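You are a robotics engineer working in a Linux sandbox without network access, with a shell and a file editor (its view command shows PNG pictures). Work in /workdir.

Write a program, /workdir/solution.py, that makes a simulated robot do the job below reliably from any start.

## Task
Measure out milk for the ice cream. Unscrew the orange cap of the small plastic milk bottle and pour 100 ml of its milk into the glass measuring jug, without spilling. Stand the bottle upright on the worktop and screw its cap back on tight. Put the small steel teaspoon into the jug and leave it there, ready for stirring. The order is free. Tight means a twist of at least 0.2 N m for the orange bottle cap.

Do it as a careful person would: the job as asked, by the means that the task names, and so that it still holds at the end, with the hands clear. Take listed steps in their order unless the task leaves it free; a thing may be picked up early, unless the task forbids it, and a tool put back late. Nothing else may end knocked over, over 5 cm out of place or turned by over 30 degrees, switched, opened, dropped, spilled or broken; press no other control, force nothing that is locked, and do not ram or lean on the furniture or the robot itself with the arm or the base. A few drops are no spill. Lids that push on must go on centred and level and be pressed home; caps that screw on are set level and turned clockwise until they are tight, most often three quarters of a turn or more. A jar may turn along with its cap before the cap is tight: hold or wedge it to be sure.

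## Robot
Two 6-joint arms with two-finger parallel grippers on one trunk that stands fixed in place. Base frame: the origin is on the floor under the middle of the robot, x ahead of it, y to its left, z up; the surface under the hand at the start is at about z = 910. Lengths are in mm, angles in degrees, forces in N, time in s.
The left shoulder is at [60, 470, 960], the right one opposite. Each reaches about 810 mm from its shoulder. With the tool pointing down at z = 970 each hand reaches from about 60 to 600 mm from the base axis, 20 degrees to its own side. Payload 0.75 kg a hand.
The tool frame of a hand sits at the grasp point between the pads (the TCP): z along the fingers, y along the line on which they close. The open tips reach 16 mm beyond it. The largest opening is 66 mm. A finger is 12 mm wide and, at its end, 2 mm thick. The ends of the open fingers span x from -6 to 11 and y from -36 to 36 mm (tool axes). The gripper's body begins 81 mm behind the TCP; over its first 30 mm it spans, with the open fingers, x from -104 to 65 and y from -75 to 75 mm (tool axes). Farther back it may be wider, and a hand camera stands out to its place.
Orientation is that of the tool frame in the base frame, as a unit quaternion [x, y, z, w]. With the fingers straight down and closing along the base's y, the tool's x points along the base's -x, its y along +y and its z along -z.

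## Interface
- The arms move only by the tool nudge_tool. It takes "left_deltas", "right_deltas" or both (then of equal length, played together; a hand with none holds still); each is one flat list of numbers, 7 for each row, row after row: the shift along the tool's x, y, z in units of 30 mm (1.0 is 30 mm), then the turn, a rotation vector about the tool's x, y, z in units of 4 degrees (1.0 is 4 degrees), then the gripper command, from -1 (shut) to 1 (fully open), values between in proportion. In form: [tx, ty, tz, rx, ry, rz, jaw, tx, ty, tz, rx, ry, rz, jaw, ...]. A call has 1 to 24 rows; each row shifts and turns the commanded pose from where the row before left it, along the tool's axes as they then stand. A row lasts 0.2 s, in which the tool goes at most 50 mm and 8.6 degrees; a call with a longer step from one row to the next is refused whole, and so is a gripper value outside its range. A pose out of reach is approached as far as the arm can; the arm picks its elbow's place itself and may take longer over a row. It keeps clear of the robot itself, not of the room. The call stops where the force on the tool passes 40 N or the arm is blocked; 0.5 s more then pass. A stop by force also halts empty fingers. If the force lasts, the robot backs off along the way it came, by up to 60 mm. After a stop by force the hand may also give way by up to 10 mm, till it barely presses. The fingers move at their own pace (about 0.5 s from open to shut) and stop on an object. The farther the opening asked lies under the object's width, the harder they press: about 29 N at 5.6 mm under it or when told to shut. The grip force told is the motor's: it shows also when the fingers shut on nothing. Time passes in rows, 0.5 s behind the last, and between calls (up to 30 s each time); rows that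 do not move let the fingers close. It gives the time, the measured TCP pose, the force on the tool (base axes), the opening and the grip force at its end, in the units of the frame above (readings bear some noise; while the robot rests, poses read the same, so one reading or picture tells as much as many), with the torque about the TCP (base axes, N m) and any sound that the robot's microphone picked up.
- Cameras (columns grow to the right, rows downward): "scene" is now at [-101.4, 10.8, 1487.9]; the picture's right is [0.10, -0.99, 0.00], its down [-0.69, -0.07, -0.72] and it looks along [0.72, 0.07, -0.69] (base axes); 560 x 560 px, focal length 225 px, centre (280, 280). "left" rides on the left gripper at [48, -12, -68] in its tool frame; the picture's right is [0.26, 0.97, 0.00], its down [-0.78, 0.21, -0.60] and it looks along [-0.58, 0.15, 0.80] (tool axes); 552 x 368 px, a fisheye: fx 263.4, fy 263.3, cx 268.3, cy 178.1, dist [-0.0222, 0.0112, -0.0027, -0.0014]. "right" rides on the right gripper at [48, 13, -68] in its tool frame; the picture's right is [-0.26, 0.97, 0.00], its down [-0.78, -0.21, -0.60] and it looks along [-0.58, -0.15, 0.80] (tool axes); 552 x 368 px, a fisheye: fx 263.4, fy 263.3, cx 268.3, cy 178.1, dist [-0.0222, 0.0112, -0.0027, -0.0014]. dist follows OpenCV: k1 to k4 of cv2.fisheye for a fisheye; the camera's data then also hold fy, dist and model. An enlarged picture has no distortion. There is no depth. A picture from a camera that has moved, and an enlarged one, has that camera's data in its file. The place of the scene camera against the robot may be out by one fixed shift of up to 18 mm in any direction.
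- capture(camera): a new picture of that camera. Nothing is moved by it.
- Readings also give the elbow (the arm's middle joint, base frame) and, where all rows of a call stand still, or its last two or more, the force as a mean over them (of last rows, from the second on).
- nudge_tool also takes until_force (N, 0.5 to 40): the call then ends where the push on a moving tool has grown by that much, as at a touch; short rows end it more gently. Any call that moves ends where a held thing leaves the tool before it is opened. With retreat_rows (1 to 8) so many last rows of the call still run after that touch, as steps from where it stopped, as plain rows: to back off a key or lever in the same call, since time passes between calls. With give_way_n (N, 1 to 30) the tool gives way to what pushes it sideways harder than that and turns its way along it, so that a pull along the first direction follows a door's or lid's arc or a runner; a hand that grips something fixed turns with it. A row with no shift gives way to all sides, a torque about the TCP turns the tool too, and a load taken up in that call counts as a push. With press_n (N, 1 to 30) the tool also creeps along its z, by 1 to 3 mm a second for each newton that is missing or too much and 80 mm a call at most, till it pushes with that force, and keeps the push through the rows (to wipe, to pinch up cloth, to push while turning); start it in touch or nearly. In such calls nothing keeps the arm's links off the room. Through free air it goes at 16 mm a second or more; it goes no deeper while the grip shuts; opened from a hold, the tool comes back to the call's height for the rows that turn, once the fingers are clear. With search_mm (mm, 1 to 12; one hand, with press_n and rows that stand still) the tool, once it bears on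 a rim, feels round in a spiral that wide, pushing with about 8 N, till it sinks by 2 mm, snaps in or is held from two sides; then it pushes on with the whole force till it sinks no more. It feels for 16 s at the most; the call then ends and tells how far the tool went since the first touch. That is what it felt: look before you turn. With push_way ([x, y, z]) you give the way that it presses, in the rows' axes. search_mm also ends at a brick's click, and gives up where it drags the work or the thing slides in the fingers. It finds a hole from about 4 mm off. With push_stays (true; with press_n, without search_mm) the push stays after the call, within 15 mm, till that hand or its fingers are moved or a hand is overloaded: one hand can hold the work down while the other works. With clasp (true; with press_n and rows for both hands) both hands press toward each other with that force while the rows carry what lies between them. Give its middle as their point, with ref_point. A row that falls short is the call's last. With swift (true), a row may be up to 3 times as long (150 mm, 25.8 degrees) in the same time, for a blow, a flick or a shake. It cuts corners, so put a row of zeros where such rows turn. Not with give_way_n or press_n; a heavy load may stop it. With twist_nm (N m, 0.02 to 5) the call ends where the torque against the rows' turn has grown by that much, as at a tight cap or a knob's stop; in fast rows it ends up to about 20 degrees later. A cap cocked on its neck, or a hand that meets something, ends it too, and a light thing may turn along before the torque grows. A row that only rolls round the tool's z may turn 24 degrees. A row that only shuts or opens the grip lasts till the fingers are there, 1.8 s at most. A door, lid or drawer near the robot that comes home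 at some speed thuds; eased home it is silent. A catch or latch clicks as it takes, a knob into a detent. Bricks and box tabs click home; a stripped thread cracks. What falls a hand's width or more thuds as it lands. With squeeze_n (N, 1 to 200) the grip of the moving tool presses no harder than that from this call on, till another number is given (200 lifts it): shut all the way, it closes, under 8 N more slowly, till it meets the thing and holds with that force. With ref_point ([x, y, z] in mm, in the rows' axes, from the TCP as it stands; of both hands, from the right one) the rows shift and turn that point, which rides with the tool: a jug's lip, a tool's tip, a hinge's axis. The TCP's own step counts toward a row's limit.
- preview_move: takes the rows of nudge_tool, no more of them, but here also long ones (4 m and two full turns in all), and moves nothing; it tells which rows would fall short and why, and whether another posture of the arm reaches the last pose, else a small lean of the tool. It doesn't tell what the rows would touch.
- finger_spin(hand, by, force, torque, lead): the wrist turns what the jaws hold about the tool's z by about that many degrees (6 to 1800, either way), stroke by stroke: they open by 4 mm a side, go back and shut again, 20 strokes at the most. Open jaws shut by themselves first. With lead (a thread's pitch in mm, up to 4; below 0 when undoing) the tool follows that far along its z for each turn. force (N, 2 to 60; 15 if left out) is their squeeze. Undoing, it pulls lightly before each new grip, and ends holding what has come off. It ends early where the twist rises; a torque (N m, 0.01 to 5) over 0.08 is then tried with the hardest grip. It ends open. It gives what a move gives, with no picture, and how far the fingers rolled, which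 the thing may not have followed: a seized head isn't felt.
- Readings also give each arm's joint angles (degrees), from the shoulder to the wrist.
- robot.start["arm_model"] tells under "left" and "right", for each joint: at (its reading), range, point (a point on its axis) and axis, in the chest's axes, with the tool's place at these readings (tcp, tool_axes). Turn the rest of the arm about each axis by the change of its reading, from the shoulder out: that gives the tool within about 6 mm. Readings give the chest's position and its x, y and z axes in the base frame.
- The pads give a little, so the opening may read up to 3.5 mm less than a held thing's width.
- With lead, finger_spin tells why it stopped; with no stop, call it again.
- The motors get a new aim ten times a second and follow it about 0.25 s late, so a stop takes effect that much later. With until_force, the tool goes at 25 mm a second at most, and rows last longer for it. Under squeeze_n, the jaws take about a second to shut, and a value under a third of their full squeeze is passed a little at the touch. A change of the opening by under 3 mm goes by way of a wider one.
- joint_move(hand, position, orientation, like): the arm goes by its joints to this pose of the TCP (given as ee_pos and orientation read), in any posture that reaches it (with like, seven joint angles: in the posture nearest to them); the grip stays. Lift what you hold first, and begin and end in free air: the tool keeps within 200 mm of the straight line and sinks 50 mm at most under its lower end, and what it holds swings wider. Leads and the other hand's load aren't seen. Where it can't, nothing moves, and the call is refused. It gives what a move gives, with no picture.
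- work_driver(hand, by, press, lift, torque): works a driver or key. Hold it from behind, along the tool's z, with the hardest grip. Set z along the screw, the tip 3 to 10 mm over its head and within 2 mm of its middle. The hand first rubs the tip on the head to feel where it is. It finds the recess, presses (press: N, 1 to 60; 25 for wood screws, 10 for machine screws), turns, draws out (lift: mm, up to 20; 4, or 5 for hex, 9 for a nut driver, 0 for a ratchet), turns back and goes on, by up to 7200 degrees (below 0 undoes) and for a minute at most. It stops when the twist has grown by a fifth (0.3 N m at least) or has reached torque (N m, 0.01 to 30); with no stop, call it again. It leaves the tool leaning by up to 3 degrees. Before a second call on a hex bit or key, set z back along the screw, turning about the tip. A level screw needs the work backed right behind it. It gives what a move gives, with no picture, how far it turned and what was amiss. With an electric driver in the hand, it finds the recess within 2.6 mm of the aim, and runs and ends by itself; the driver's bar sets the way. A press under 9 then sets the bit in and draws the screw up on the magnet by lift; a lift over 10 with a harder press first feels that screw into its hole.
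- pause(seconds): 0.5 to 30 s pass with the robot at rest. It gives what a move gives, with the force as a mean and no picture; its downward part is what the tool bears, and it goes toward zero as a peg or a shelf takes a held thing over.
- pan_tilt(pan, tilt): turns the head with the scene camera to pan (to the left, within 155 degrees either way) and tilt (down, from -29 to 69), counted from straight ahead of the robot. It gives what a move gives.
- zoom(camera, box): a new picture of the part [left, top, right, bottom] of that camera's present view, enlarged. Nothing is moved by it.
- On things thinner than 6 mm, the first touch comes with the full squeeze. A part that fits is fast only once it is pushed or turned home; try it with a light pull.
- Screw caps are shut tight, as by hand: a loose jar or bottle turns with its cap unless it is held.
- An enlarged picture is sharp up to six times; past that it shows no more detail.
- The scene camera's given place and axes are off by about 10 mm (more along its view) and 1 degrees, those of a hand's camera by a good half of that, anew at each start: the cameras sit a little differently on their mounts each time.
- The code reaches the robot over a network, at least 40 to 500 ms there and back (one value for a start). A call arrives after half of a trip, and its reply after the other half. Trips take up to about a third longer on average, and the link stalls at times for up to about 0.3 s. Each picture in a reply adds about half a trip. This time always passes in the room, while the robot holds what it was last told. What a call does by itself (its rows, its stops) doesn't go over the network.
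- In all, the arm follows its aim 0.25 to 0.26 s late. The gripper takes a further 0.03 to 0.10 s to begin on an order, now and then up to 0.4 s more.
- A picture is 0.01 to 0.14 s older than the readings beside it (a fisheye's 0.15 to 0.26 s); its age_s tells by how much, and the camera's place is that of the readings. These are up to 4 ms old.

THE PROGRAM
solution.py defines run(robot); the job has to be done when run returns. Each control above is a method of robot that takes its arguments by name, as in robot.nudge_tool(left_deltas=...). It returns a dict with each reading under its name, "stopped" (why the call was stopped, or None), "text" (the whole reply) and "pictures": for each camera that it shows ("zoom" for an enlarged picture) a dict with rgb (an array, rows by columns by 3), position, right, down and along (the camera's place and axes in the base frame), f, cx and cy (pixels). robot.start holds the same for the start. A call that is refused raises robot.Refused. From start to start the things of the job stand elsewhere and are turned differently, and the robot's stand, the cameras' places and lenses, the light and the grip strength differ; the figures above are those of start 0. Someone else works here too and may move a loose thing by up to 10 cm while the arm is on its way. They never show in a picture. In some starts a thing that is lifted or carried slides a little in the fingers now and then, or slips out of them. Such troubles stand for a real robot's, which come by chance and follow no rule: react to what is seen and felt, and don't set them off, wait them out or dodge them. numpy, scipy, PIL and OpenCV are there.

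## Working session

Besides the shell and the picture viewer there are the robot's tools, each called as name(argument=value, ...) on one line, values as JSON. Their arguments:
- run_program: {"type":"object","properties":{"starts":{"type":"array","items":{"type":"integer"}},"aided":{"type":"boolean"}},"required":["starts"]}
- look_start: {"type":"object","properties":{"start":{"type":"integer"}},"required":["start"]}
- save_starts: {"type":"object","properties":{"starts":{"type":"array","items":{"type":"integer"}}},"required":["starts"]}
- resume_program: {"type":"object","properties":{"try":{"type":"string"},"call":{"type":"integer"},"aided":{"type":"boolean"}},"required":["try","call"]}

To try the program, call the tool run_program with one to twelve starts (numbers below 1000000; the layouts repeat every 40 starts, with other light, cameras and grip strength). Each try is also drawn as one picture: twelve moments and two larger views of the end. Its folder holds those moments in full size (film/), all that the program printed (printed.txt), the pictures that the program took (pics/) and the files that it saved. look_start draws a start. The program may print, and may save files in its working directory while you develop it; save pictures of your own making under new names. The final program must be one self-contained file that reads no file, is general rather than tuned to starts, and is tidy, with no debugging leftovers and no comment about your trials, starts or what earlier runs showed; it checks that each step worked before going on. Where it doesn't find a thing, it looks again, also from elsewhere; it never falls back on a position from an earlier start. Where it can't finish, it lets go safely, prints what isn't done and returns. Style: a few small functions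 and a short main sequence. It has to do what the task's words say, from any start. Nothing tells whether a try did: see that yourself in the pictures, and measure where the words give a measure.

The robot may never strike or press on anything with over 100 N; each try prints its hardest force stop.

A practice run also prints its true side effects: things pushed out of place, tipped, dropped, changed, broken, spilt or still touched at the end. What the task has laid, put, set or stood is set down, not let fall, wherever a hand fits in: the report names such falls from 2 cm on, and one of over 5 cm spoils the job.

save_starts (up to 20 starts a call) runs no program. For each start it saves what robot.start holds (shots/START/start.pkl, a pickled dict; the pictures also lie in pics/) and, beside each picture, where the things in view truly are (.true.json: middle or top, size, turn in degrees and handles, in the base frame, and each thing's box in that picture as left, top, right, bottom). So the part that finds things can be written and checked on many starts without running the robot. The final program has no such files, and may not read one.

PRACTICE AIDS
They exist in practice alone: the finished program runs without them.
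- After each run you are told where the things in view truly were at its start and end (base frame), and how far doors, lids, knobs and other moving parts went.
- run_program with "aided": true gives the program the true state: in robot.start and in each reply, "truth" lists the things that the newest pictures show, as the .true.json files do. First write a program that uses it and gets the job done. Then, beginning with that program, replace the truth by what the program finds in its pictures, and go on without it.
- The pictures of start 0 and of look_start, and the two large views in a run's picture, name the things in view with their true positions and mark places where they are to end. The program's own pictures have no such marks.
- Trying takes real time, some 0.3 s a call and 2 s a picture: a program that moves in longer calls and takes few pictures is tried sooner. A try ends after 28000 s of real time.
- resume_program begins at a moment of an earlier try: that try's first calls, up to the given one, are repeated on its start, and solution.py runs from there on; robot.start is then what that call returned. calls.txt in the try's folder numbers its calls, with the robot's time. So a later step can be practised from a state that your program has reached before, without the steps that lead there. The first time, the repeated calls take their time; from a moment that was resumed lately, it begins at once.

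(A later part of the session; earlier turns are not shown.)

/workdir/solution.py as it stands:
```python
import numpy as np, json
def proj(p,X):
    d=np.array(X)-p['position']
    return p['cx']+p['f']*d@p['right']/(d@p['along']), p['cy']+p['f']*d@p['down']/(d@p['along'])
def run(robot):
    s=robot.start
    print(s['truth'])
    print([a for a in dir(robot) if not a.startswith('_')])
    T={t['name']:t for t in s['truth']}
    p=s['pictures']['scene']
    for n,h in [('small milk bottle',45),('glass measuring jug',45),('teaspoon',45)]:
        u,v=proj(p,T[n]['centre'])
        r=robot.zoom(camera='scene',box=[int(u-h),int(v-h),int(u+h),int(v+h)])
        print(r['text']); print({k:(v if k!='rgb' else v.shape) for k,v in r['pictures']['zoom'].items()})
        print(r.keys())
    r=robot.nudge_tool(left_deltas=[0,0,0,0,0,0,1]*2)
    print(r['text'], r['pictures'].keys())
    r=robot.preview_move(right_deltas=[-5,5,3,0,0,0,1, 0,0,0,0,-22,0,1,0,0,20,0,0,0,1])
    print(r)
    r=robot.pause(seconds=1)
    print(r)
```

```bash
cd /workdir; ls runs/004_start3 runs/004_start3/*/; cat runs/004_start3/calls.txt; cut -c1-900 runs/004_start3/printed.txt | grep -v -E '^(left|right|chest|head)' | head -40; python3 - <<'E'
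from PIL import Image
import glob
fs=sorted(glob.glob('runs/004_start3/pics/*zoom.png'))
ims=[Image.open(f) for f in fs]
im=Image.new('RGB',(sum(i.width for i in ims),ims[0].height))
x=0
for i in ims: im.paste(i,(x,0)); x+=i.width
im.save('/tmp/a.png'); print(im.size)
E
```

```text
runs/004_start3:
calls.txt
film
film.png
pics
printed.txt
solution.py

runs/004_start3/film/:
00_0s.png
01_0s.png
02_0s.png
03_0s.png
04_0s.png
05_0s.png
06_4s.png
07_4s.png
08_4s.png
09_4s.png
10_4s.png
11_4s.png

runs/004_start3/pics/:
000_left.json
000_left.png
000_right.json
000_right.png
000_scene.json
000_scene.png
001_zoom.json
001_zoom.png
002_zoom.json
002_zoom.png
003_zoom.json
003_zoom.png
1 0.1 s zoom
2 0.4 s zoom
3 0.7 s zoom
4 1.8 s nudge_tool
5 2.0 s preview_move
6 3.7 s pause
[{'name': 'small milk bottle', 'centre': [426.0, -93.0, 1000.0], 'size': [63.0, 62.0, 180.0], 'yaw': 88.0, 'tilt': 0, 'foot_top_z': [910.0, 1090.0]}, {'name': 'glass measuring jug', 'centre': [595.0, 115.0, 968.0], 'size': [200.0, 152.0, 116.0], 'yaw': 47.0, 'tilt': 0, 'foot_top_z': [910.0, 1026.0]}, {'name': 'quartz worktop', 'top': [630.0, 10.0, 910.0], 'size': [1920.0, 760.0], 'yaw': -90.0}, {'name': 'teaspoon', 'centre': [371.0, 29.0, 917.0], 'size': [140.0, 29.0, 14.0], 'yaw': 24.0, 'tilt': 0, 'foot_top_z': [910.0, 924.0], 'handles': [[353.0, 21.0, 917.0]]}, {'name': 'steel pot', 'centre': [661.0, 516.0, 1000.0], 'size': [397.0, 205.0, 144.0], 'yaw': -64.0, 'tilt': 0, 'foot_top_z': [928.0, 1072.0]}, {'name': 'orange bottle cap', 'centre': [426.0, -93.0, 1085.0], 'size': [41.0, 41.0, 18.0], 'yaw': 88.0, 'tilt': 0, 'foot_top_z': [1076.0, 1094.0]}, {'name': 'black pot trivet', 'centre'
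['Refused', 'start']
6.22 times; it has an f, cx and cy of its own
{'position': array([-103. ,   12.9, 1485.7]), 'right': array([ 0.1229, -0.9924,  0.    ]), 'down': array([-0.7009, -0.0868, -0.708 ]), 'along': array([ 0.7026,  0.087 , -0.7062]), 'f': 1652.1, 'cx': -118.2, 'cy': 323.6, 'age_s': 0.015, 'rgb': (560, 560, 3)}
dict_keys(['stopped', 'text', '6.22 times; it has an f, cx and cy of its own', 'truth', 'pictures'])
6.22 times; it has an f, cx and cy of its own
{'position': array([-103. ,   12.9, 1485.7]), 'right': array([ 0.1229, -0.9924,  0.    ]), 'down': array([-0.7009, -0.0868, -0.708 ]), 'along': array([ 0.7026,  0.087 , -0.7062]), 'f': 1652.1, 'cx': 311.1, 'cy': 535.1, 'age_s': 0.032, 'rgb': (560, 560, 3)}
dict_keys(['stopped', 'text', '6.22 times; it has an f, cx and cy of its own', 'truth', 'pictures'])
6.22 times; it has an f, cx and cy of its own
{'position': array([-103. ,   12.9, 1485.7]), 'right': array([ 0.1229, -0.9924,  0.    ]), 'down': array([-0.7009, -0.0868, -0.708 ]), 'along': array([ 0.7026,  0.087 , -0.7062]), 'f': 1652.1, 'cx': 186.7, 'cy': 130.7, 'age_s': 0.025, 'rgb': (560, 560, 3)}
dict_keys(['stopped', 'text', '6.22 times; it has an f, cx and cy of its own', 'truth', 'pictures'])
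time: 1.8
{'stopped': None, 'text': 'right hand would fall short: row 3 (row 3: the arm is stretched; short by 215.0 mm and 0.0 degrees; no clear posture reaches the last pose from here)', 'right hand would fall short': 'row 3 (row 3: the arm is stretched; short by 215.0 mm and 0.0 degrees; no clear posture reaches the last pose from here)', 'truth': [{'name': 'small milk bottle', 'centre': [426.0, -93.0, 1000.0], 'size': [63.0, 62.0, 180.0], 'yaw': 88.0, 'tilt': 0, 'foot_top_z': [910.0, 1090.0]}, {'name': 'glass measuring jug', 'centre': [595.0, 115.0, 968.0], 'size': [200.0, 152.0, 116.0], 'yaw': 47.0, 'tilt': 0, 'foot_top_z': [910.0, 1026.0]}, {'name': 'quartz worktop', 'top': [630.0, 10.0, 910.0], 'size': [1920.0, 760.0], 'yaw': -90.0}, {'name': 'teaspoon', 'centre': [371.0, 29.0, 917.0], 'size': [140.0, 29.0, 14.0], 'yaw': 24.0, 'tilt': 0, 'foot_top_z': [910.0, 924.0], 'handles': [[353.0, 21.
{'stopped': None, 'text': 'time: 3.7\nleft_ee_pos: [300.4, 469.6, 1158.3]\nleft_orientation: [-0.001, 1.0, 0.001, -0.002]\nleft_force: [0.1, 0.6, -1.5]\nleft_mean force: [-0.81, 0.6, -1.38]\nleft_moment: [-0.12, -0.23, -0.05]\nleft_width: 66.1\nleft_gripper_force: 0.1\nleft_joint angles: [0.2, -19.4, 0.0, 90.8, -0.1, 108.8, 0.2]\nleft_elbow: [18.6, 470.5, 1263.8]\nright_ee_pos: [300.5, -470.4, 1158.3]\nright_orientation: [-0.001, 1.0, -0.001, -0.004]\nright_force: [-1.2, 0.7, -1.2]\nright_mean force: [-0.38, 0.42, -1.53]\nright_moment: [-0.02, -0.25, -0.04]\nright_width: 66.0\nright_gripper_force: 0.1\nright_joint angles: [0.0, -19.2, 0.0, 90.7, -0.1, 109.0, -0.2]\nright_elbow: [17.6, -466.6, 1264.0]\nchest position: [-0.0, -0.3, 959.9]\nchest axes: [[1.0, 0.0, 0.0], [0.0, 1.0, 0.0], [0.0, 0.0, 1.0]]\nhead pan, tilt: [7.1, 44.9]', 'time': 3.7, 'left_ee_pos': [300.4, 469.6, 1158.3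], 'left
(1680, 560)
```

View /tmp/a.png

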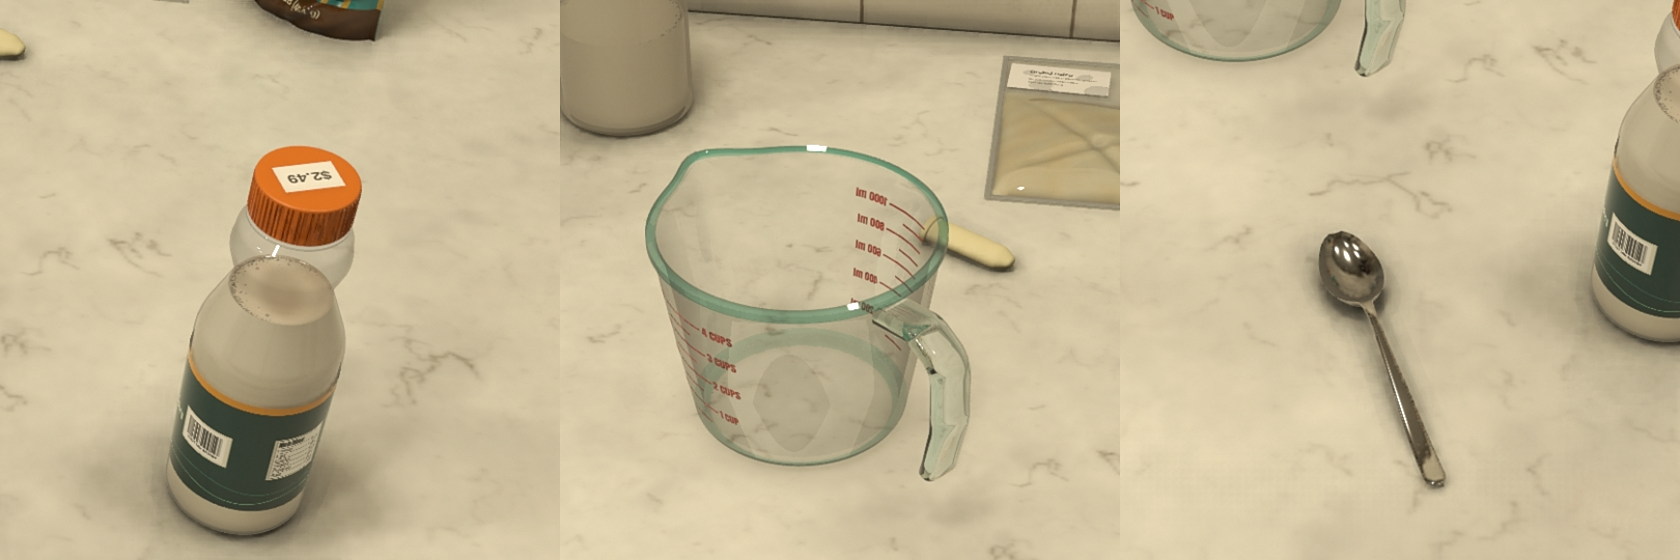

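```bash
mkdir -p /workdir/dev; cd /workdir; cat > dev/base.py <<'E'
import numpy as np, json, cv2, time
from scipy.spatial.transform import Rotation as Rot
def proj(p,X):
    d=np.array(X)-p['position']
    return p['cx']+p['f']*d@p['right']/(d@p['along']), p['cy']+p['f']*d@p['down']/(d@p['along'])
def side(a,p):
    a,p=np.radians([a,p])
    z=np.array([np.cos(p)*np.cos(a),np.cos(p)*np.sin(a),-np.sin(p)]); y=np.array([-np.sin(a),np.cos(a),0])
    return np.column_stack([np.cross(y,z),y,z])
class Arm:
    def __init__(s,robot,h):
        s.r=robot; s.h=h; s.read(robot.start); s.cp,s.cR=s.p.copy(),s.R.copy(); s.jaw=1
    def read(s,r):
        s.last=r
        s.p=np.array(r[s.h+'_ee_pos']); s.R=Rot.from_quat(r[s.h+'_orientation']).as_matrix()
        s.q=r[s.h+'_joint angles']; s.F=np.array(r[s.h+'_force']); s.M=np.array(r[s.h+'_moment']); s.w=r[s.h+'_width']
    def go(s,p=None,R=None,jaw=None,mm=30,deg=6,hold=0,tag='',**kw):
        p=s.cp if p is None else np.array(p,float); R=s.cR if R is None else R
        if jaw is not None: s.jaw=jaw
        rv=Rot.from_matrix(s.cR.T@R).as_rotvec()
        n=max(1,int(np.ceil(max(np.linalg.norm(p-s.cp)/mm,np.degrees(np.linalg.norm(rv))/deg))))
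        rows=[]
        for i in range(n):
            Ri=s.cR@Rot.from_rotvec(rv*i/n).as_matrix()
            rows.append([*(Ri.T@(p-s.cp)/n/30),*(np.degrees(rv)/n/4),s.jaw])
        rows+=[[0]*6+[s.jaw]]*hold
        for i in range(0,len(rows),24):
            r=s.r.nudge_tool(**{s.h+'_deltas':[float(v) for row in rows[i:i+24] for v in row]},**kw)
            s.read(r)
            if r['stopped']: break
        s.cp,s.cR=p.copy(),R.copy()
        s.rep(tag); return r
    def rep(s,tag=''):
        r=s.last
        extra=[l for l in r['text'].split('\n') if not l.startswith(('left_','right_','chest','head','time'))]
        print(f"{r['time']:6.1f} {s.h[0]} {tag} p={s.p} dp={np.round(s.p-s.cp,1)} dR={np.round(np.degrees(Rot.from_matrix(s.R@s.cR.T).as_rotvec()),1)} q={s.q} F={s.F} M={s.M} w={s.w} g={r[s.h+'_gripper_force']} {r['stopped'] or ''} {extra or ''}")
def zoom_at(robot,p,X,h,cam='scene'):
    u,v=proj(p,X)
    W=p['rgb'].shape[1]; H=p['rgb'].shape[0]
    u=min(max(u,h),W-h); v=min(max(v,h),H-h)
    return robot.zoom(camera=cam,box=[int(u-h),int(v-h),int(u+h),int(v+h)])
E
cat > dev/t1.py <<'E'
def run(robot):
    s=robot.start
    T={t['name']:t for t in s['truth']}
    sc=s['pictures']['scene']
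    R=Arm(robot,'right'); L=Arm(robot,'left')
    R.go([330,-250,1150],side(40,45),tag='a')
    R.go(hold=2,tag='hold')
    R.go(hold=2,tag='hold')
    R.go([330,-170,1150],side(60,5),tag='b')
    R.go(hold=2,tag='hold')
    zoom_at(robot,sc,R.p-60*R.R[:,2],110)
    robot.capture(camera='right')
    for d in [2,2,2,-2,-2,-2,-2]:
        R.go(R.cp+[0,0,d],tag='dz')
    for d in [2,2,2,-2,-2,-2,-2]:
        R.go(R.cp+[d,0,0],tag='dx')
    for d in [1,1,1,-1,-1,-1,-1]:
        R.go(R=R.cR@Rot.from_rotvec([0,0,np.radians(d)]).as_matrix(),tag='roll')
    R.go([330,-170,1150],side(60,5)@Rot.from_rotvec([0,0,np.radians(-85)]).as_matrix(),tag='roll85')
    zoom_at(robot,sc,R.p-60*R.R[:,2],110)
    L.go([330,120,1120],side(-50,90),tag='l')
    zoom_at(robot,sc,L.p-80*L.R[:,2],110)
    robot.capture(camera='left')
    L.go(jaw=-1,hold=3)
    robot.capture(camera='left')
    robot.zoom(camera='left',box=[200,100,340,240])
E
cat dev/base.py dev/t1.py > solution.py
cat > dev/mont.py <<'E'
import sys,glob
from PIL import Image,ImageDraw
# usage: mont.py out cols size files...
out,cols,size=sys.argv[1],int(sys.argv[2]),int(sys.argv[3]); fs=sys.argv[4:]
ims=[Image.open(f).convert('RGB') for f in fs]
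ims=[i.resize((size,int(i.height*size/i.width)),Image.LANCZOS) if i.width>=i.height else i.resize((int(i.width*size/i.height),size),Image.LANCZOS) for i in ims]
rows=[ims[i:i+cols] for i in range(0,len(ims),cols)]
im=Image.new('RGB',(size*min(cols,len(ims)),sum(max(i.height for i in r) for r in rows)))
y=0;k=0
for r in rows:
    for j,i in enumerate(r):
        im.paste(i,(j*size,y)); ImageDraw.Draw(im).text((j*size+3,y+3),'/'.join(fs[k].split('/')[-3::2]),fill=(255,0,255)); k+=1
    y+=max(i.height for i in r)
im.save(out); print(im.size)
E
```

```text
(no output)
```

run_program(starts=[0], aided=true)

```text
start 0: the program ran to its end; ended at 37 s after 36 calls; force stops 0; side effects: none; picture: runs/005_start0/film.png
truly, at the start (base frame, mm): small milk bottle middle [647.0, -234.0, 1000.0], turned -5.0 degrees; glass measuring jug middle [625.0, 109.0, 968.0], turned -84.0 degrees; quartz worktop top [630.0, -40.0, 910.0], turned -90.0 degrees; teaspoon middle [464.0, 175.0, 917.0], turned -118.0 degrees; steel pot middle [661.0, 466.0, 1000.0], turned -64.0 degrees; orange bottle cap middle [647.0, -234.0, 1085.0], turned -5.0 degrees; top left drawer unit drawer middle [472.0, 622.0, 779.0], slid to 0.0 (shut 0.0, open 475.0)
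truly, at the end (base frame, mm): small milk bottle middle [647.0, -234.0, 1000.0], turned -5.0 degrees; glass measuring jug middle [625.0, 109.0, 968.0], turned -84.0 degrees; quartz worktop top [630.0, -40.0, 910.0], turned -90.0 degrees; teaspoon middle [464.0, 175.0, 917.0], turned -118.0 degrees; orange bottle cap middle [647.0, -234.0, 1085.0], turned -5.0 degrees
truly, parts that move: top left drawer unit drawer slides from 0 (shut) to 475 (open) mm: 0 at the start, 0 to 0 on the way, 0 at the end
 0. ] M=[ 0.02 -0.05  0.1 ] w=65.8 g=0.1  ["right joints allow a turn about the tool's z of: [290.0, -50.0]"]
  23.3 r roll p=[ 330.3 -167.5 1142. ] dp=[ 2.3  2.5 -6. ] dR=[-1.2 -0.2  0.1] q=[37.3, -24.3, 0.0, 132.8, 116.6, 25.5, -120.4] F=[6.2 7.4 3.3] M=[-0.3  -0.05 -0.27] w=65.8 g=0.1  ["right joints allow a turn about the tool's z of: [290.0, -50.0]"]
  24.2 r roll p=[ 329.9 -167.6 1141.5] dp=[ 1.9  2.4 -6.5] dR=[-1.2  0.1  0.3] q=[37.3, -24.4, 0.0, 132.9, 116.2, 25.5, -118.8] F=[ 5.9  7.3 -0.4] M=[ 0.02  0.05 -0.1 ] w=65.8 g=0.0  ["right joints allow a turn about the tool's z of: [290.0, -50.0]"]
  25.1 r roll p=[ 329.7 -167.7 1141. ] dp=[ 1.7  2.3 -7. ] dR=[-1.   0.7  0.1] q=[37.3, -24.4, 0.0, 132.9, 115.9, 25.5, -118.8] F=[ 7.3  4.8 -1.9] M=[0.24 0.   0.21] w=65.8 g=0.1  ["right joints allow a turn about the tool's z of: [290.0, -50.0]"]
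  26.0 r roll p=[ 330.  -167.9 1141.6] dp=[ 2.   2.1 -6.4] dR=[-0.9  0.6  0. ] q=[37.3, -24.4, 0.0, 132.9, 116.4, 25.5, -120.3] F=[8.8 6.1 0.5] M=[-0.05 -0.04  0.04] w=65.8 g=0.2  ["right joints allow a turn about the tool's z of: [290.0, -50.0]"]
  26.8 r roll p=[ 330.5 -167.8 1142.7] dp=[ 2.5  2.2 -5.3] dR=[-0.6  0.2 -0.2] q=[37.4, -24.4, 0.0, 132.9, 117.4, 25.4, -122.4] F=[8.7 3.4 0.5] M=[ 0.14 -0.04  0.25] w=65.8 g=0.0  ["right joints allow a turn about the tool's z of: [290.0, -50.0]"]
  27.7 r roll p=[ 329.7 -167.4 1141.9] dp=[ 1.7  2.6 -6.1] dR=[-0.7  0.7  0. ] q=[37.4, -24.4, 0.0, 132.9, 116.7, 25.4, -122.4] F=[6.8 5.8 0.9] M=[-0.03  0.04 -0.12] w=65.8 g=0.0  ["right joints allow a turn about the tool's z of: [300.0, -50.0]"]
  30.6 r roll85 p=[ 330.5 -169.3 1139.6] dp=[  0.5   0.7 -10.4] dR=[12.5 25.5 -2.7] q=[36.8, -24.5, 0.0, 132.8, 113.5, 25.5, -175.3] F=[-2.1  1.4 -5.6] M=[-0.05  0.13 -0.35] w=65.8 g=0.0  ['right hand out of reach, approached as far as the arm can: row 11 (row 11: joint 6 at its end (1 is at the shoulder); short by 2.0 mm and 6.0 degrees)', "right joints allow a turn about the tool's z of: [350.0, 0.0]"]
  34.0 l l p=[ 329.5  122.3 1118.4] dp=[-0.5  2.3 -1.6] dR=[ 0.4 -0.5  0.3] q=[52.5, 19.4, 0.0, 52.2, -0.6, 108.5, 2.6] F=[-11.9  16.  -12.7] M=[-0.3  -0.15  0.  ] w=66.3 g=0.1  ["left joints allow a turn about the tool's z of: [170.0, -170.0]"]
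  36.4 l  p=[ 330.2  120.5 1118.5] dp=[ 0.2  0.5 -1.5] dR=[ 0.5 -0.6  0.1] q=[52.6, 19.7, 0.0, 51.6, -0.8, 108.7, 2.5] F=[-12.6  15.9 -12.4] M=[-0.35 -0.15 -0.05] w=0.0 g=22.0  ["left joints allow a turn about the tool's z of: [170.0, -170.0]"]
```

```bash
cd /workdir; sed 's/\[".*allow.*"\]//' runs/005_start0/printed.txt | cut -c1-190 | head -22; python3 dev/mont.py /tmp/a.png 3 560 $(ls runs/005_start0/pics/*.png | grep -v 000_)
```

```text
   2.6 r a p=[ 329.5 -250.7 1150.3] dp=[-0.5 -0.7  0.3] dR=[-0.4  0.2 -0.4] q=[38.9, -28.3, 0.0, 110.6, 0.5, 53.3, -1.0] F=[3.5 1.4 6.9] M=[-0.14  0.29  0.  ] w=65.8 g=0.0  
   3.9 r hold p=[ 329.3 -250.4 1150.2] dp=[-0.7 -0.4  0.2] dR=[-0.3  0.3 -0.3] q=[39.0, -28.3, 0.0, 110.6, 0.5, 53.1, -1.0] F=[4.3 1.3 6.8] M=[-0.17  0.38 -0.03] w=65.8 g=0.0  
   5.2 r hold p=[ 329.3 -250.4 1149.9] dp=[-0.7 -0.4 -0.1] dR=[-0.4  0.2 -0.2] q=[39.0, -28.3, 0.0, 110.7, 0.5, 53.1, -1.0] F=[2.1 0.7 6. ] M=[-0.15  0.33 -0.05] w=65.8 g=0.1  
   7.5 r b p=[ 328.1 -170.  1152.9] dp=[-1.9  0.   2.9] dR=[-0.7 -1.   0.1] q=[37.1, -25.6, 0.0, 132.2, 114.2, 25.2, -120.0] F=[-2.8  0.9  5.4] M=[-0.13  0.02 -0.23] w=65.8 g=0.1  
   8.7 r hold p=[ 329.1 -170.4 1153.3] dp=[-0.9 -0.4  3.3] dR=[-0.1 -0.8  0.1] q=[37.0, -25.5, 0.0, 132.3, 115.5, 25.4, -120.7] F=[-2.2  0.9  5.6] M=[-0.22  0.02 -0.28] w=65.8 g=0.0  
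  10.1 r dz p=[ 328.9 -170.3 1152.8] dp=[-1.1 -0.3  0.8] dR=[-0.2 -0.7  0. ] q=[37.0, -25.5, 0.0, 132.3, 115.3, 25.4, -120.5] F=[-2.8 -2.4 -1.1] M=[ 0.24 -0.02  0.27] w=65.8 g=0.1  
  11.0 r dz p=[ 328.9 -170.4 1151.6] dp=[-1.1 -0.4 -2.4] dR=[-0.4 -0.4 -0. ] q=[37.0, -25.5, 0.0, 132.3, 114.6, 25.3, -119.7] F=[-2.8 -5.1 -3.5] M=[ 0.19 -0.04  0.26] w=65.8 g=0.0  
  11.9 r dz p=[ 328.4 -170.2 1150.5] dp=[-1.6 -0.2 -5.5] dR=[-0.7 -0.1  0.1] q=[37.0, -25.5, 0.0, 132.3, 113.6, 25.2, -118.6] F=[-4.8 -3.9 -5.4] M=[ 0.16 -0.01  0.14] w=65.8 g=0.1  
  12.8 r dz p=[ 328.6 -170.2 1151.4] dp=[-1.4 -0.2 -2.6] dR=[-0.5 -0.3  0. ] q=[37.0, -25.5, 0.0, 132.2, 114.2, 25.2, -119.2] F=[-1.5 -2.4  0.9] M=[-0.09 -0.08  0.07] w=65.8 g=0.1  
  13.7 r dz p=[ 329.  -170.3 1152.5] dp=[-1.  -0.3  0.5] dR=[-0.4 -0.6 -0.1] q=[37.0, -25.5, 0.0, 132.2, 114.9, 25.2, -120.0] F=[-0.8  0.9  3.7] M=[-0.24  0.01 -0.29] w=65.8 g=0.0  
  14.5 r dz p=[ 330.  -170.5 1153.2] dp=[ 0.  -0.5  3.2] dR=[-0.2 -0.9 -0.2] q=[37.0, -25.4, 0.0, 132.3, 116.0, 25.3, -121.2] F=[-1.7  0.1  6.5] M=[-0.25  0.02 -0.25] w=65.8 g=0.0  
  15.4 r dz p=[ 329.7 -170.5 1151.8] dp=[-0.3 -0.5  3.8] dR=[-0.2 -0.8 -0.2] q=[37.0, -25.4, 0.0, 132.5, 116.5, 25.4, -121.7] F=[-0.6  1.2  6. ] M=[-0.21  0.02 -0.28] w=65.8 g=0.0  
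  16.3 r dx p=[ 330.  -169.6 1149.9] dp=[-2.   0.4  1.9] dR=[-0.2 -0.7  0. ] q=[37.0, -25.1, 0.0, 132.5, 116.5, 25.7, -121.8] F=[-2.8 -0.5  4.9] M=[-0.22  0.03 -0.29] w=65.8 g=0.1  
  17.2 r dx p=[ 331.7 -170.  1147.9] dp=[-2.3  0.  -0.1] dR=[-0.4 -0.5 -0. ] q=[36.6, -24.7, 0.0, 132.5, 116.4, 26.1, -121.9] F=[-7.6 -1.2  0.1] M=[-0.12  0.11 -0.34] w=65.8 g=0.1  
  18.1 r dx p=[ 333.2 -170.5 1146.2] dp=[-2.8 -0.5 -1.8] dR=[-0.6 -0.5 -0. ] q=[36.3, -24.4, 0.0, 132.5, 116.1, 26.4, -121.8] F=[-9.1 -2.2 -3. ] M=[-0.14  0.12 -0.37] w=65.8 g=0.1  
  18.9 r dx p=[ 333.  -169.7 1146. ] dp=[-1.   0.3 -2. ] dR=[-0.4 -0.3  0.1] q=[36.4, -24.3, 0.0, 132.5, 116.3, 26.4, -121.7] F=[ 0.  -3.9  0.1] M=[ 0.08 -0.1   0.33] w=65.8 g=0.0  
  19.8 r dx p=[ 332.6 -169.2 1146.1] dp=[ 0.6  0.8 -1.9] dR=[-0.4 -0.3  0.1] q=[36.6, -24.3, 0.0, 132.5, 116.6, 26.3, -122.0] F=[ 5.3 -0.6  2.4] M=[ 0.1  -0.11  0.31] w=65.8 g=0.0  
  20.7 r dx p=[ 331.9 -168.6 1145.5] dp=[ 1.9  1.4 -2.5] dR=[-0.5 -0.2  0. ] q=[36.8, -24.3, 0.0, 132.5, 116.9, 26.1, -122.2] F=[7.2 2.6 2.7] M=[ 0.07 -0.08  0.32] w=65.8 g=0.2  
  21.6 r dx p=[ 330.7 -167.4 1143.2] dp=[ 2.7  2.6 -4.8] dR=[-0.6 -0.   0. ] q=[37.3, -24.3, 0.0, 132.8, 117.2, 25.6, -122.4] F=[9.8 4.1 2. ] M=[ 0.12 -0.09  0.28] w=65.8 g=0.1  
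  22.4 r roll p=[ 330.3 -167.4 1141.4] dp=[ 2.3  2.6 -6.6] dR=[-1.1  0.3  0.1] q=[37.3, -24.3, 0.0, 132.8, 116.1, 25.4, -120.4] F=[8.4 5.3 0. ] M=[ 0.02 -0.05  0.1 ] w=65.8 g=0.1  
  23.3 r roll p=[ 330.3 -167.5 1142. ] dp=[ 2.3  2.5 -6. ] dR=[-1.2 -0.2  0.1] q=[37.3, -24.3, 0.0, 132.8, 116.6, 25.5, -120.4] F=[6.2 7.4 3.3] M=[-0.3  -0.05 -0.27] w=65.8 g=0.1  
  24.2 r roll p=[ 329.9 -167.6 1141.5] dp=[ 1.9  2.4 -6.5] dR=[-1.2  0.1  0.3] q=[37.3, -24.4, 0.0, 132.9, 116.2, 25.5, -118.8] F=[ 5.9  7.3 -0.4] M=[ 0.02  0.05 -0.1 ] w=65.8 g=0.0  
(1680, 1680)
```

View /tmp/a.png

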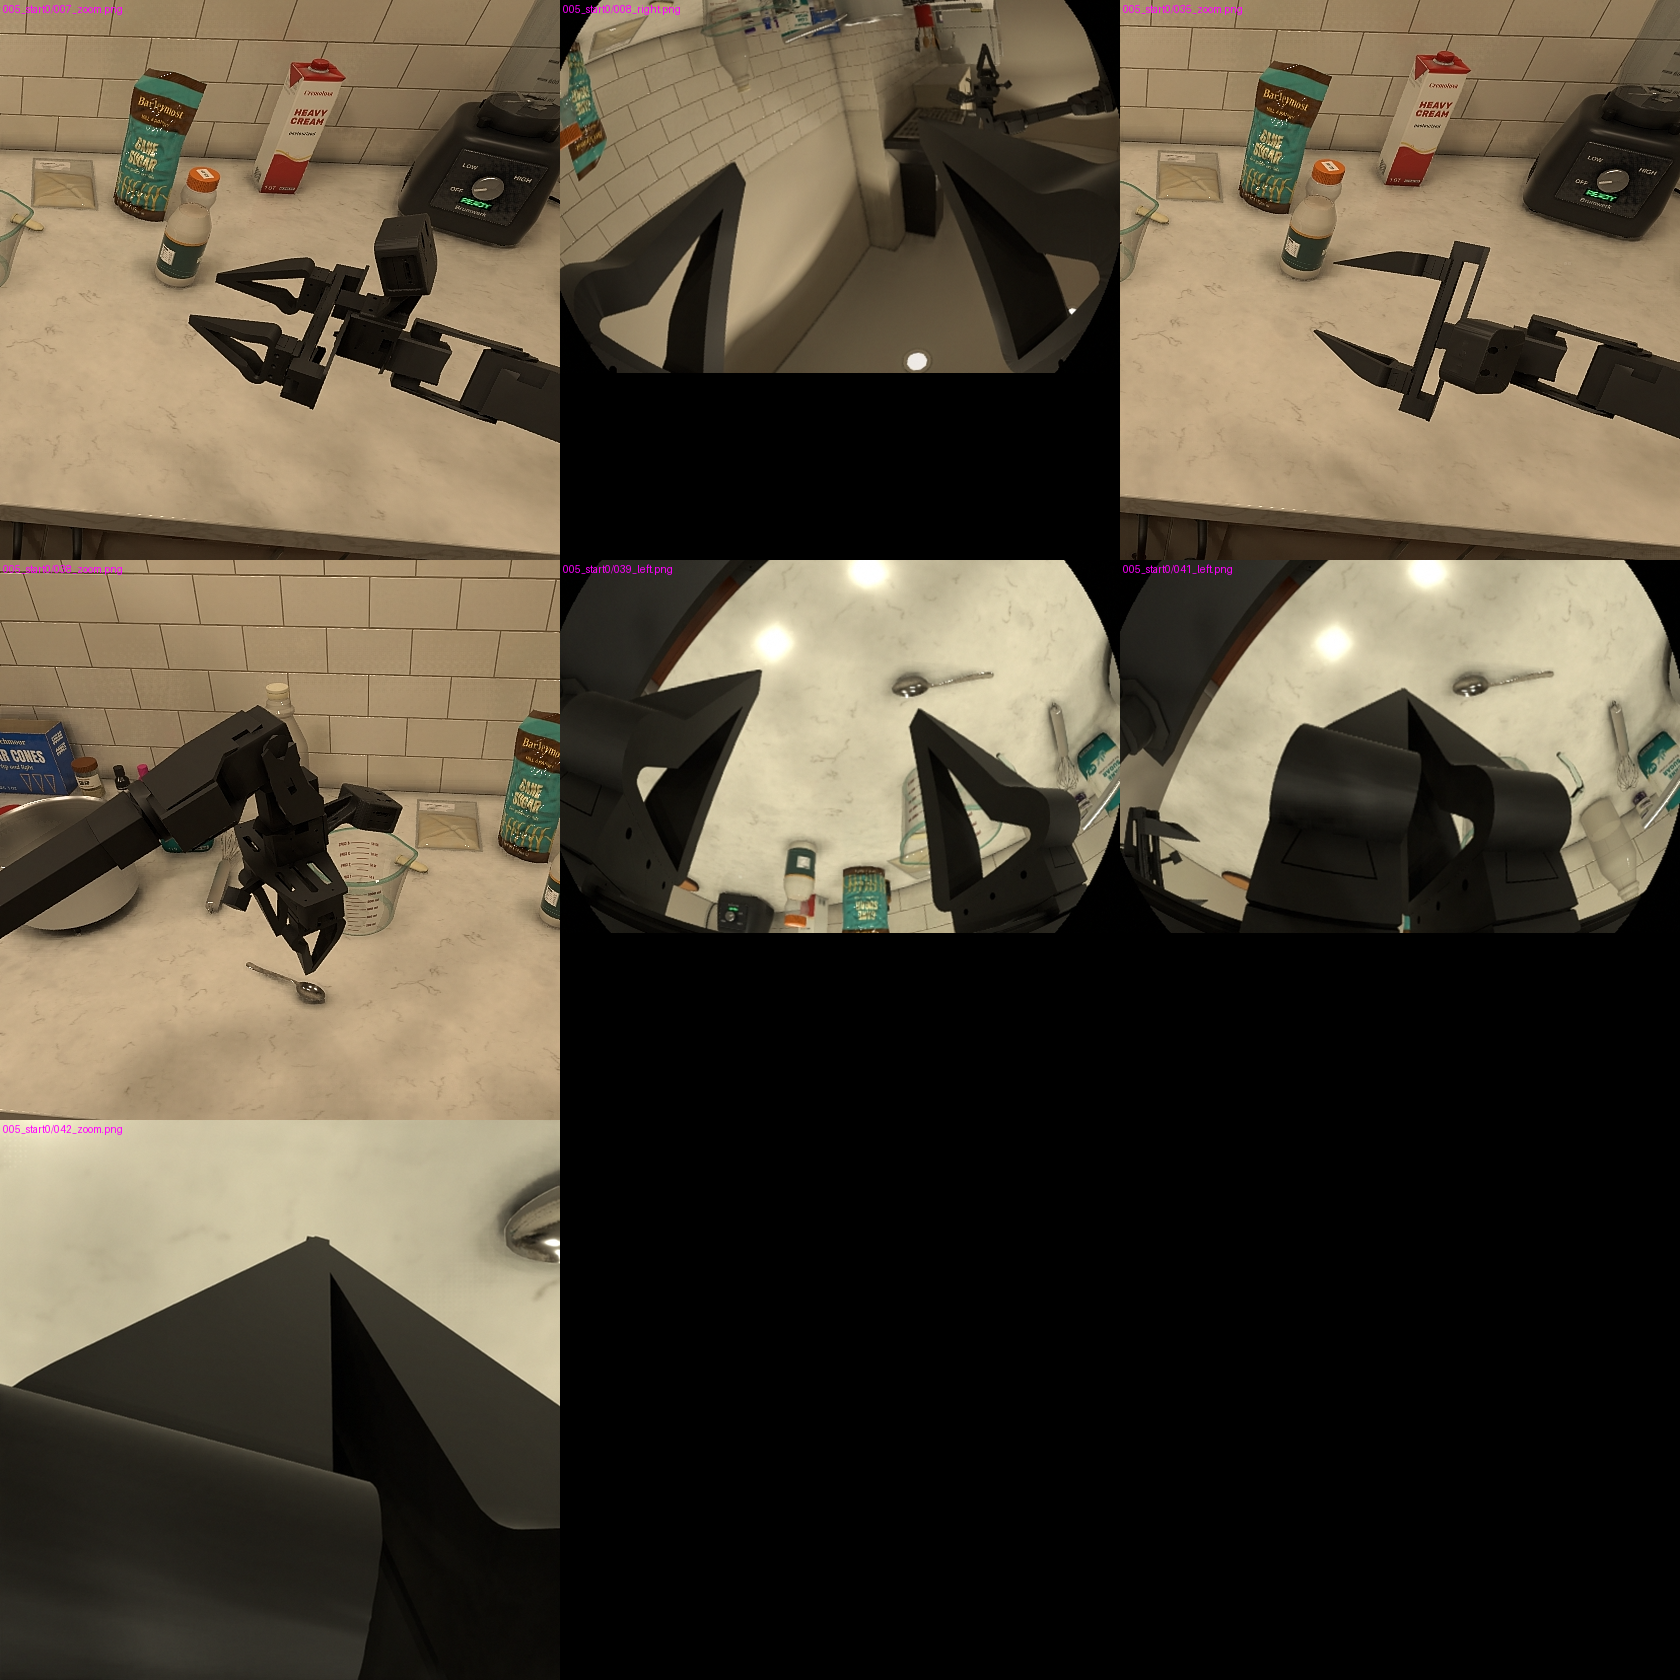

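```bash
cd /workdir; cat >> dev/base.py <<'E'
UP,FORE,HAND,BEND=305.9,300.0,200.0,11.31
R0=np.array([[0,0,1.],[0,1,0],[-1,0,0]])
def rot(ax,d): return Rot.from_euler(ax,d,degrees=True).as_matrix()
def fk(s,q):
    B=rot('z',s*q[0]); Fm=B@rot('y',q[1]+q[2]-90)
    R=Fm@rot('x',s*q[3])@rot('y',q[4])@rot('x',s*q[5])@R0
    p=np.array([60,-470*s,960])+B@rot('y',q[1]+BEND)@[0,0,UP]+Fm[:,0]*FORE+R[:,2]*HAND
    return p,R
def ik(s,p,R,flip=False):
    w=p-R[:,2]*HAND-[60,-470*s,960]
    yaw=np.degrees(np.arctan2(w[1],w[0])); r=np.hypot(w[0],w[1]); D=np.linalg.norm(w)
    a=np.degrees(np.arccos(np.clip((UP**2+D*D-FORE**2)/(2*UP*D),-1,1))); b=np.degrees(np.arccos(np.clip((FORE**2+D*D-UP**2)/(2*FORE*D),-1,1)))
    el=np.degrees(np.arctan2(w[2],r))
    q2=90-el-a-BEND; dip=b-el
    M=(rot('z',yaw)@rot('y',dip)).T@R@R0.T
    e=Rot.from_matrix(M).as_euler('XYX',degrees=True)
    if flip: e=np.array([(e[0]+360)%360-180,-e[1],(e[2]+360)%360-180])
    return np.array([s*yaw,q2,dip+90-q2,s*e[0],e[1],s*e[2]])
def q6(q): return np.array(q)[[0,1,3,4,5,6]]
def path(arm,poses,**kw):
    rows=[]
    for p,R in poses:
        rows.append([*(arm.cR.T@(p-arm.cp)/30),*(np.degrees(Rot.from_matrix(arm.cR.T@R).as_rotvec())/4),arm.jaw]); arm.cp,arm.cR=p,R
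    for i in range(0,len(rows),24):
        r=arm.r.nudge_tool(**{arm.h+'_deltas':[float(v) for row in rows[i:i+24] for v in row]},**kw)
        arm.read(r)
        if r['stopped']: break
    return r
E
cat > dev/t2.py <<'E'
np.set_printoptions(precision=2,suppress=True,linewidth=200)
def run(robot):
    s=robot.start
    T={t['name']:t for t in s['truth']}
    sc=s['pictures']['scene']
    t0=time.time()
    R=Arm(robot,'right'); L=Arm(robot,'left')
    for A,sg in((R,1),(L,-1)):
        print(fk(sg,q6(A.q))[0]-A.p, ik(sg,A.p,A.R)-q6(A.q))
    R.go([380,-250,1150],side(10,50),tag='a')
    R.go([430,-220,1050],side(5,10),tag='a')
    q=ik(1,R.cp,R.cR); print(q)
    for off in [0,.5,1,1.5,2,2.5,3,2.5,2,1.5,1,.5,0,-.5,-1,-1.5,-2,-1,0]:
        path(R,[fk(1,q+off)]); print(off, ik(1,R.p,R.R)-q-off, R.p-R.cp,R.F)
    for k in range(2):
        amps=[2,-1.7,1.4,-1.1,.9,-.7,.5,-.3,.15,0]
        path(R,[fk(1,q+a*(1 if k else -1)) for a in amps for _ in range(2)]); print('dither', ik(1,R.p,R.R)-q, R.p-R.cp,R.F)
    robot.capture(camera='right')
    # gripper profile
    P=np.array([300,130,1130.]); y=P-sc['position']; y/=np.linalg.norm(y)
    z=np.cross(y,[0,0,1]); z/=np.linalg.norm(z)
    M=np.column_stack([np.cross(y,z),y,z])
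    r=robot.joint_move(hand='left',position=list(P),orientation=list(Rot.from_matrix(M).as_quat())); L.read(r); L.cp,L.cR=P,M; L.rep('jm'); print(r['text'][:300])
    zoom_at(robot,sc,L.p-90*L.R[:,2],85)
    L.go(R=M@rot('z',90),tag='roll')
    zoom_at(robot,sc,L.p-90*L.R[:,2],85)
    print(time.time()-t0)
E
cat dev/base.py dev/t2.py > solution.py
```

```text
(no output)
```

run_program(starts=[0], aided=true)

```text
start 0: the program crashed; ended at 22 s after 22 calls; force stops 0; side effects: none; picture: runs/006_start0/film.png
truly, at the start (base frame, mm): small milk bottle middle [647.0, -234.0, 1000.0], turned -5.0 degrees; glass measuring jug middle [625.0, 109.0, 968.0], turned -84.0 degrees; quartz worktop top [630.0, -40.0, 910.0], turned -90.0 degrees; teaspoon middle [464.0, 175.0, 917.0], turned -118.0 degrees; steel pot middle [661.0, 466.0, 1000.0], turned -64.0 degrees; orange bottle cap middle [647.0, -234.0, 1085.0], turned -5.0 degrees; top left drawer unit drawer middle [472.0, 622.0, 779.0], slid to 0.0 (shut 0.0, open 475.0)
truly, at the end (base frame, mm): small milk bottle middle [647.0, -234.0, 1000.0], turned -5.0 degrees; glass measuring jug middle [625.0, 109.0, 968.0], turned -84.0 degrees; quartz worktop top [630.0, -40.0, 910.0], turned -90.0 degrees; teaspoon middle [464.0, 175.0, 917.0], turned -118.0 degrees; orange bottle cap middle [647.0, -234.0, 1085.0], turned -5.0 degrees; steel pot middle [661.0, 466.0, 1000.0], turned -64.0 degrees; sealed sugar pouch middle [843.0, -203.0, 1033.0], turned -132.0 degrees; latex finger cot middle [766.0, 1.0, 916.0], turned -28.0 degrees; top left drawer unit drawer middle [472.0, 622.0, 779.0], slid to 0.0 (shut 0.0, open 475.0)
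truly, parts that move: top left drawer unit drawer slides from 0 (shut) to 475 (open) mm: 0 at the start, 0 to 0 on the way, 0 at the end
.11 0.27 0.2 ] w=65.8 g=0.0  ["right joints allow a turn about the tool's z of: [40.0, -300.0]"]
[  53.26   -2.18  128.41 -108.6    50.84  129.08]
0 [-0.23 -0.26 -0.27  0.01 -0.39 -0.25] [ 1.1 -0.   2.8] [ 0.5 -2.3  5.1]
0.5 [-0.29 -0.25 -0.38 -0.5  -0.23 -0.32] [1.85 0.49 4.84] [ 1.3 -1.8  5.5]
1 [-0.37 -0.37 -0.32 -0.37 -0.46 -0.47] [1.87 0.1  4.5 ] [ 3.3 -1.4  5.7]
1.5 [-0.16  0.01 -0.5  -0.49  0.23 -0.18] [2.15 0.95 4.57] [ 2.7 -0.7  6. ]
2 [-0.23 -0.11 -0.42 -0.31  0.16 -0.29] [2.1  0.02 4.34] [ 2.3 -0.1  5. ]
2.5 [-0.4  -0.3  -0.42 -0.29 -0.22 -0.53] [ 2.5  -0.18  4.72] [ 1.8 -0.4  5.7]
3 [-0.26 -0.18 -0.16 -0.73 -0.03  0.17] [1.65 0.35 3.6 ] [ 3.4 -0.8  5.9]
2.5 [ 0.12  0.37  0.31  0.27  0.28 -0.41] [-1.   -1.28 -4.38] [-4.7 -5.6 -3.5]
2 [ 0.24  0.96  0.33  0.26  0.33 -0.21] [-1.1  -0.18 -8.56] [-3.4 -2.5 -4.8]
1.5 [ 0.06  1.49  0.45 -0.16  0.42 -0.02] [ -0.05  -0.55 -12.23] [-1.7  2.1 -8.2]
1 [ 0.13  1.7   0.2   0.14  0.22 -0.57] [  0.27   1.   -13.4 ] [ 1.   4.  -8.5]
0.5 [ 0.32  1.73  0.49  0.06  0.41 -0.18] [ -0.95   1.19 -14.96] [ 0.   1.7 -8.4]
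0 [ 0.28  1.74  0.26  0.48  0.54 -0.1 ] [ -0.1   0.8 -14.3] [-1.1  3.4 -9.8]
-0.5 [ 0.15  1.68  0.45 -0.01  0.34 -0.22] [  0.12   0.84 -14.63] [-1.2  2.3 -8.8]
-1 [ 0.18  1.65  0.44  0.17  0.2  -0.41] [  0.01   1.31 -15.14] [  0.5   2.9 -10. ]
-1.5 [ 0.25  1.76  0.25  0.14  0.44 -0.47] [  0.58   2.1  -14.22] [ 1.2  4.1 -7. ]
-2 [ 0.36  1.78  0.4   0.21  0.39 -0.23] [ -0.06   2.63 -15.68] [ 0.9  1.3 -8.1]
-1 [-0.04  0.73 -0.47 -0.34  0.27 -0.31] [ 2.21  1.91 -1.04] [4.7 4.8 1.3]
0 [-0.15 -0.17 -0.34 -0.56  0.1  -0.22] [1.4 0.5 4.8] [ 1.9 -0.9  5.6]
Traceback (most recent call last):
  File "solution.py", line 86, in run
    path(R,[fk(1,q+a*(1 if k else -1)) for a in amps for _ in range(2)]); print('dither', ik(1,R.p,R.R)-q, R.p-R.cp,R.F)
    ~~~~^^^^^^^^^^^^^^^^^^^^^^^^^^^^^^^^^^^^^^^^^^^^^^^^^^^^^^^^^^^^^^^^
  File "solution.py", line 66, in path
    r=arm.r.nudge_tool(**{arm.h+'_deltas':[float(v) for row in rows[i:i+24] for v in row]},**kw)
Refused: row 3 steps farther than a row can; nothing moved
```

```bash
cd /workdir; d=$(ls -d runs/*|tail -1); sed 's/\[".*allow.*"\]//' $d/printed.txt | cut -c1-190 | head -32; python3 dev/mont.py /tmp/a.png 3 560 $(ls $d/pics/*.png | grep -v 000_)
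```

```text
[ 0.56  0.1  -0.08] [-0.02 -0.07  0.04  0.    0.07  0.01]
[0.68 0.12 0.03] [ 0.03 -0.09  0.08 -0.    0.07  0.13]
   2.3 r a p=[ 377.8 -250.9 1153.3] dp=[-2.2 -0.9  3.3] dR=[-0.1 -0.  -0. ] q=[45.8, -15.5, 0.0, 97.6, -24.4, 65.8, 39.5] F=[ 0.7 -0.4  6.5] M=[-0.18  0.34 -0.08] w=65.8 g=0.0  
   4.4 r a p=[ 430.8 -220.5 1053.5] dp=[ 0.8 -0.5  3.5] dR=[0.4 0.2 0. ] q=[53.0, -2.5, 0.0, 127.8, -107.9, 50.2, 128.4] F=[ 1.4 -0.6  5.5] M=[0.11 0.27 0.2 ] w=65.8 g=0.0  
[  53.26   -2.18  128.41 -108.6    50.84  129.08]
0 [-0.23 -0.26 -0.27  0.01 -0.39 -0.25] [ 1.1 -0.   2.8] [ 0.5 -2.3  5.1]
0.5 [-0.29 -0.25 -0.38 -0.5  -0.23 -0.32] [1.85 0.49 4.84] [ 1.3 -1.8  5.5]
1 [-0.37 -0.37 -0.32 -0.37 -0.46 -0.47] [1.87 0.1  4.5 ] [ 3.3 -1.4  5.7]
1.5 [-0.16  0.01 -0.5  -0.49  0.23 -0.18] [2.15 0.95 4.57] [ 2.7 -0.7  6. ]
2 [-0.23 -0.11 -0.42 -0.31  0.16 -0.29] [2.1  0.02 4.34] [ 2.3 -0.1  5. ]
2.5 [-0.4  -0.3  -0.42 -0.29 -0.22 -0.53] [ 2.5  -0.18  4.72] [ 1.8 -0.4  5.7]
3 [-0.26 -0.18 -0.16 -0.73 -0.03  0.17] [1.65 0.35 3.6 ] [ 3.4 -0.8  5.9]
2.5 [ 0.12  0.37  0.31  0.27  0.28 -0.41] [-1.   -1.28 -4.38] [-4.7 -5.6 -3.5]
2 [ 0.24  0.96  0.33  0.26  0.33 -0.21] [-1.1  -0.18 -8.56] [-3.4 -2.5 -4.8]
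1.5 [ 0.06  1.49  0.45 -0.16  0.42 -0.02] [ -0.05  -0.55 -12.23] [-1.7  2.1 -8.2]
1 [ 0.13  1.7   0.2   0.14  0.22 -0.57] [  0.27   1.   -13.4 ] [ 1.   4.  -8.5]
0.5 [ 0.32  1.73  0.49  0.06  0.41 -0.18] [ -0.95   1.19 -14.96] [ 0.   1.7 -8.4]
0 [ 0.28  1.74  0.26  0.48  0.54 -0.1 ] [ -0.1   0.8 -14.3] [-1.1  3.4 -9.8]
-0.5 [ 0.15  1.68  0.45 -0.01  0.34 -0.22] [  0.12   0.84 -14.63] [-1.2  2.3 -8.8]
-1 [ 0.18  1.65  0.44  0.17  0.2  -0.41] [  0.01   1.31 -15.14] [  0.5   2.9 -10. ]
-1.5 [ 0.25  1.76  0.25  0.14  0.44 -0.47] [  0.58   2.1  -14.22] [ 1.2  4.1 -7. ]
-2 [ 0.36  1.78  0.4   0.21  0.39 -0.23] [ -0.06   2.63 -15.68] [ 0.9  1.3 -8.1]
-1 [-0.04  0.73 -0.47 -0.34  0.27 -0.31] [ 2.21  1.91 -1.04] [4.7 4.8 1.3]
0 [-0.15 -0.17 -0.34 -0.56  0.1  -0.22] [1.4 0.5 4.8] [ 1.9 -0.9  5.6]
Traceback (most recent call last):
  File "solution.py", line 86, in run
    path(R,[fk(1,q+a*(1 if k else -1)) for a in amps for _ in range(2)]); print('dither', ik(1,R.p,R.R)-q, R.p-R.cp,R.F)
AttributeError: '_idat' object has no attribute 'fileno'

During handling of the above exception, another exception occurred:

Traceback (most recent call last):
  File "/workdir/dev/mont.py", line 14, in <module>
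    im.save(out); print(im.size)
    ~~~~~~~^^^^^
ValueError: cannot write empty image
```

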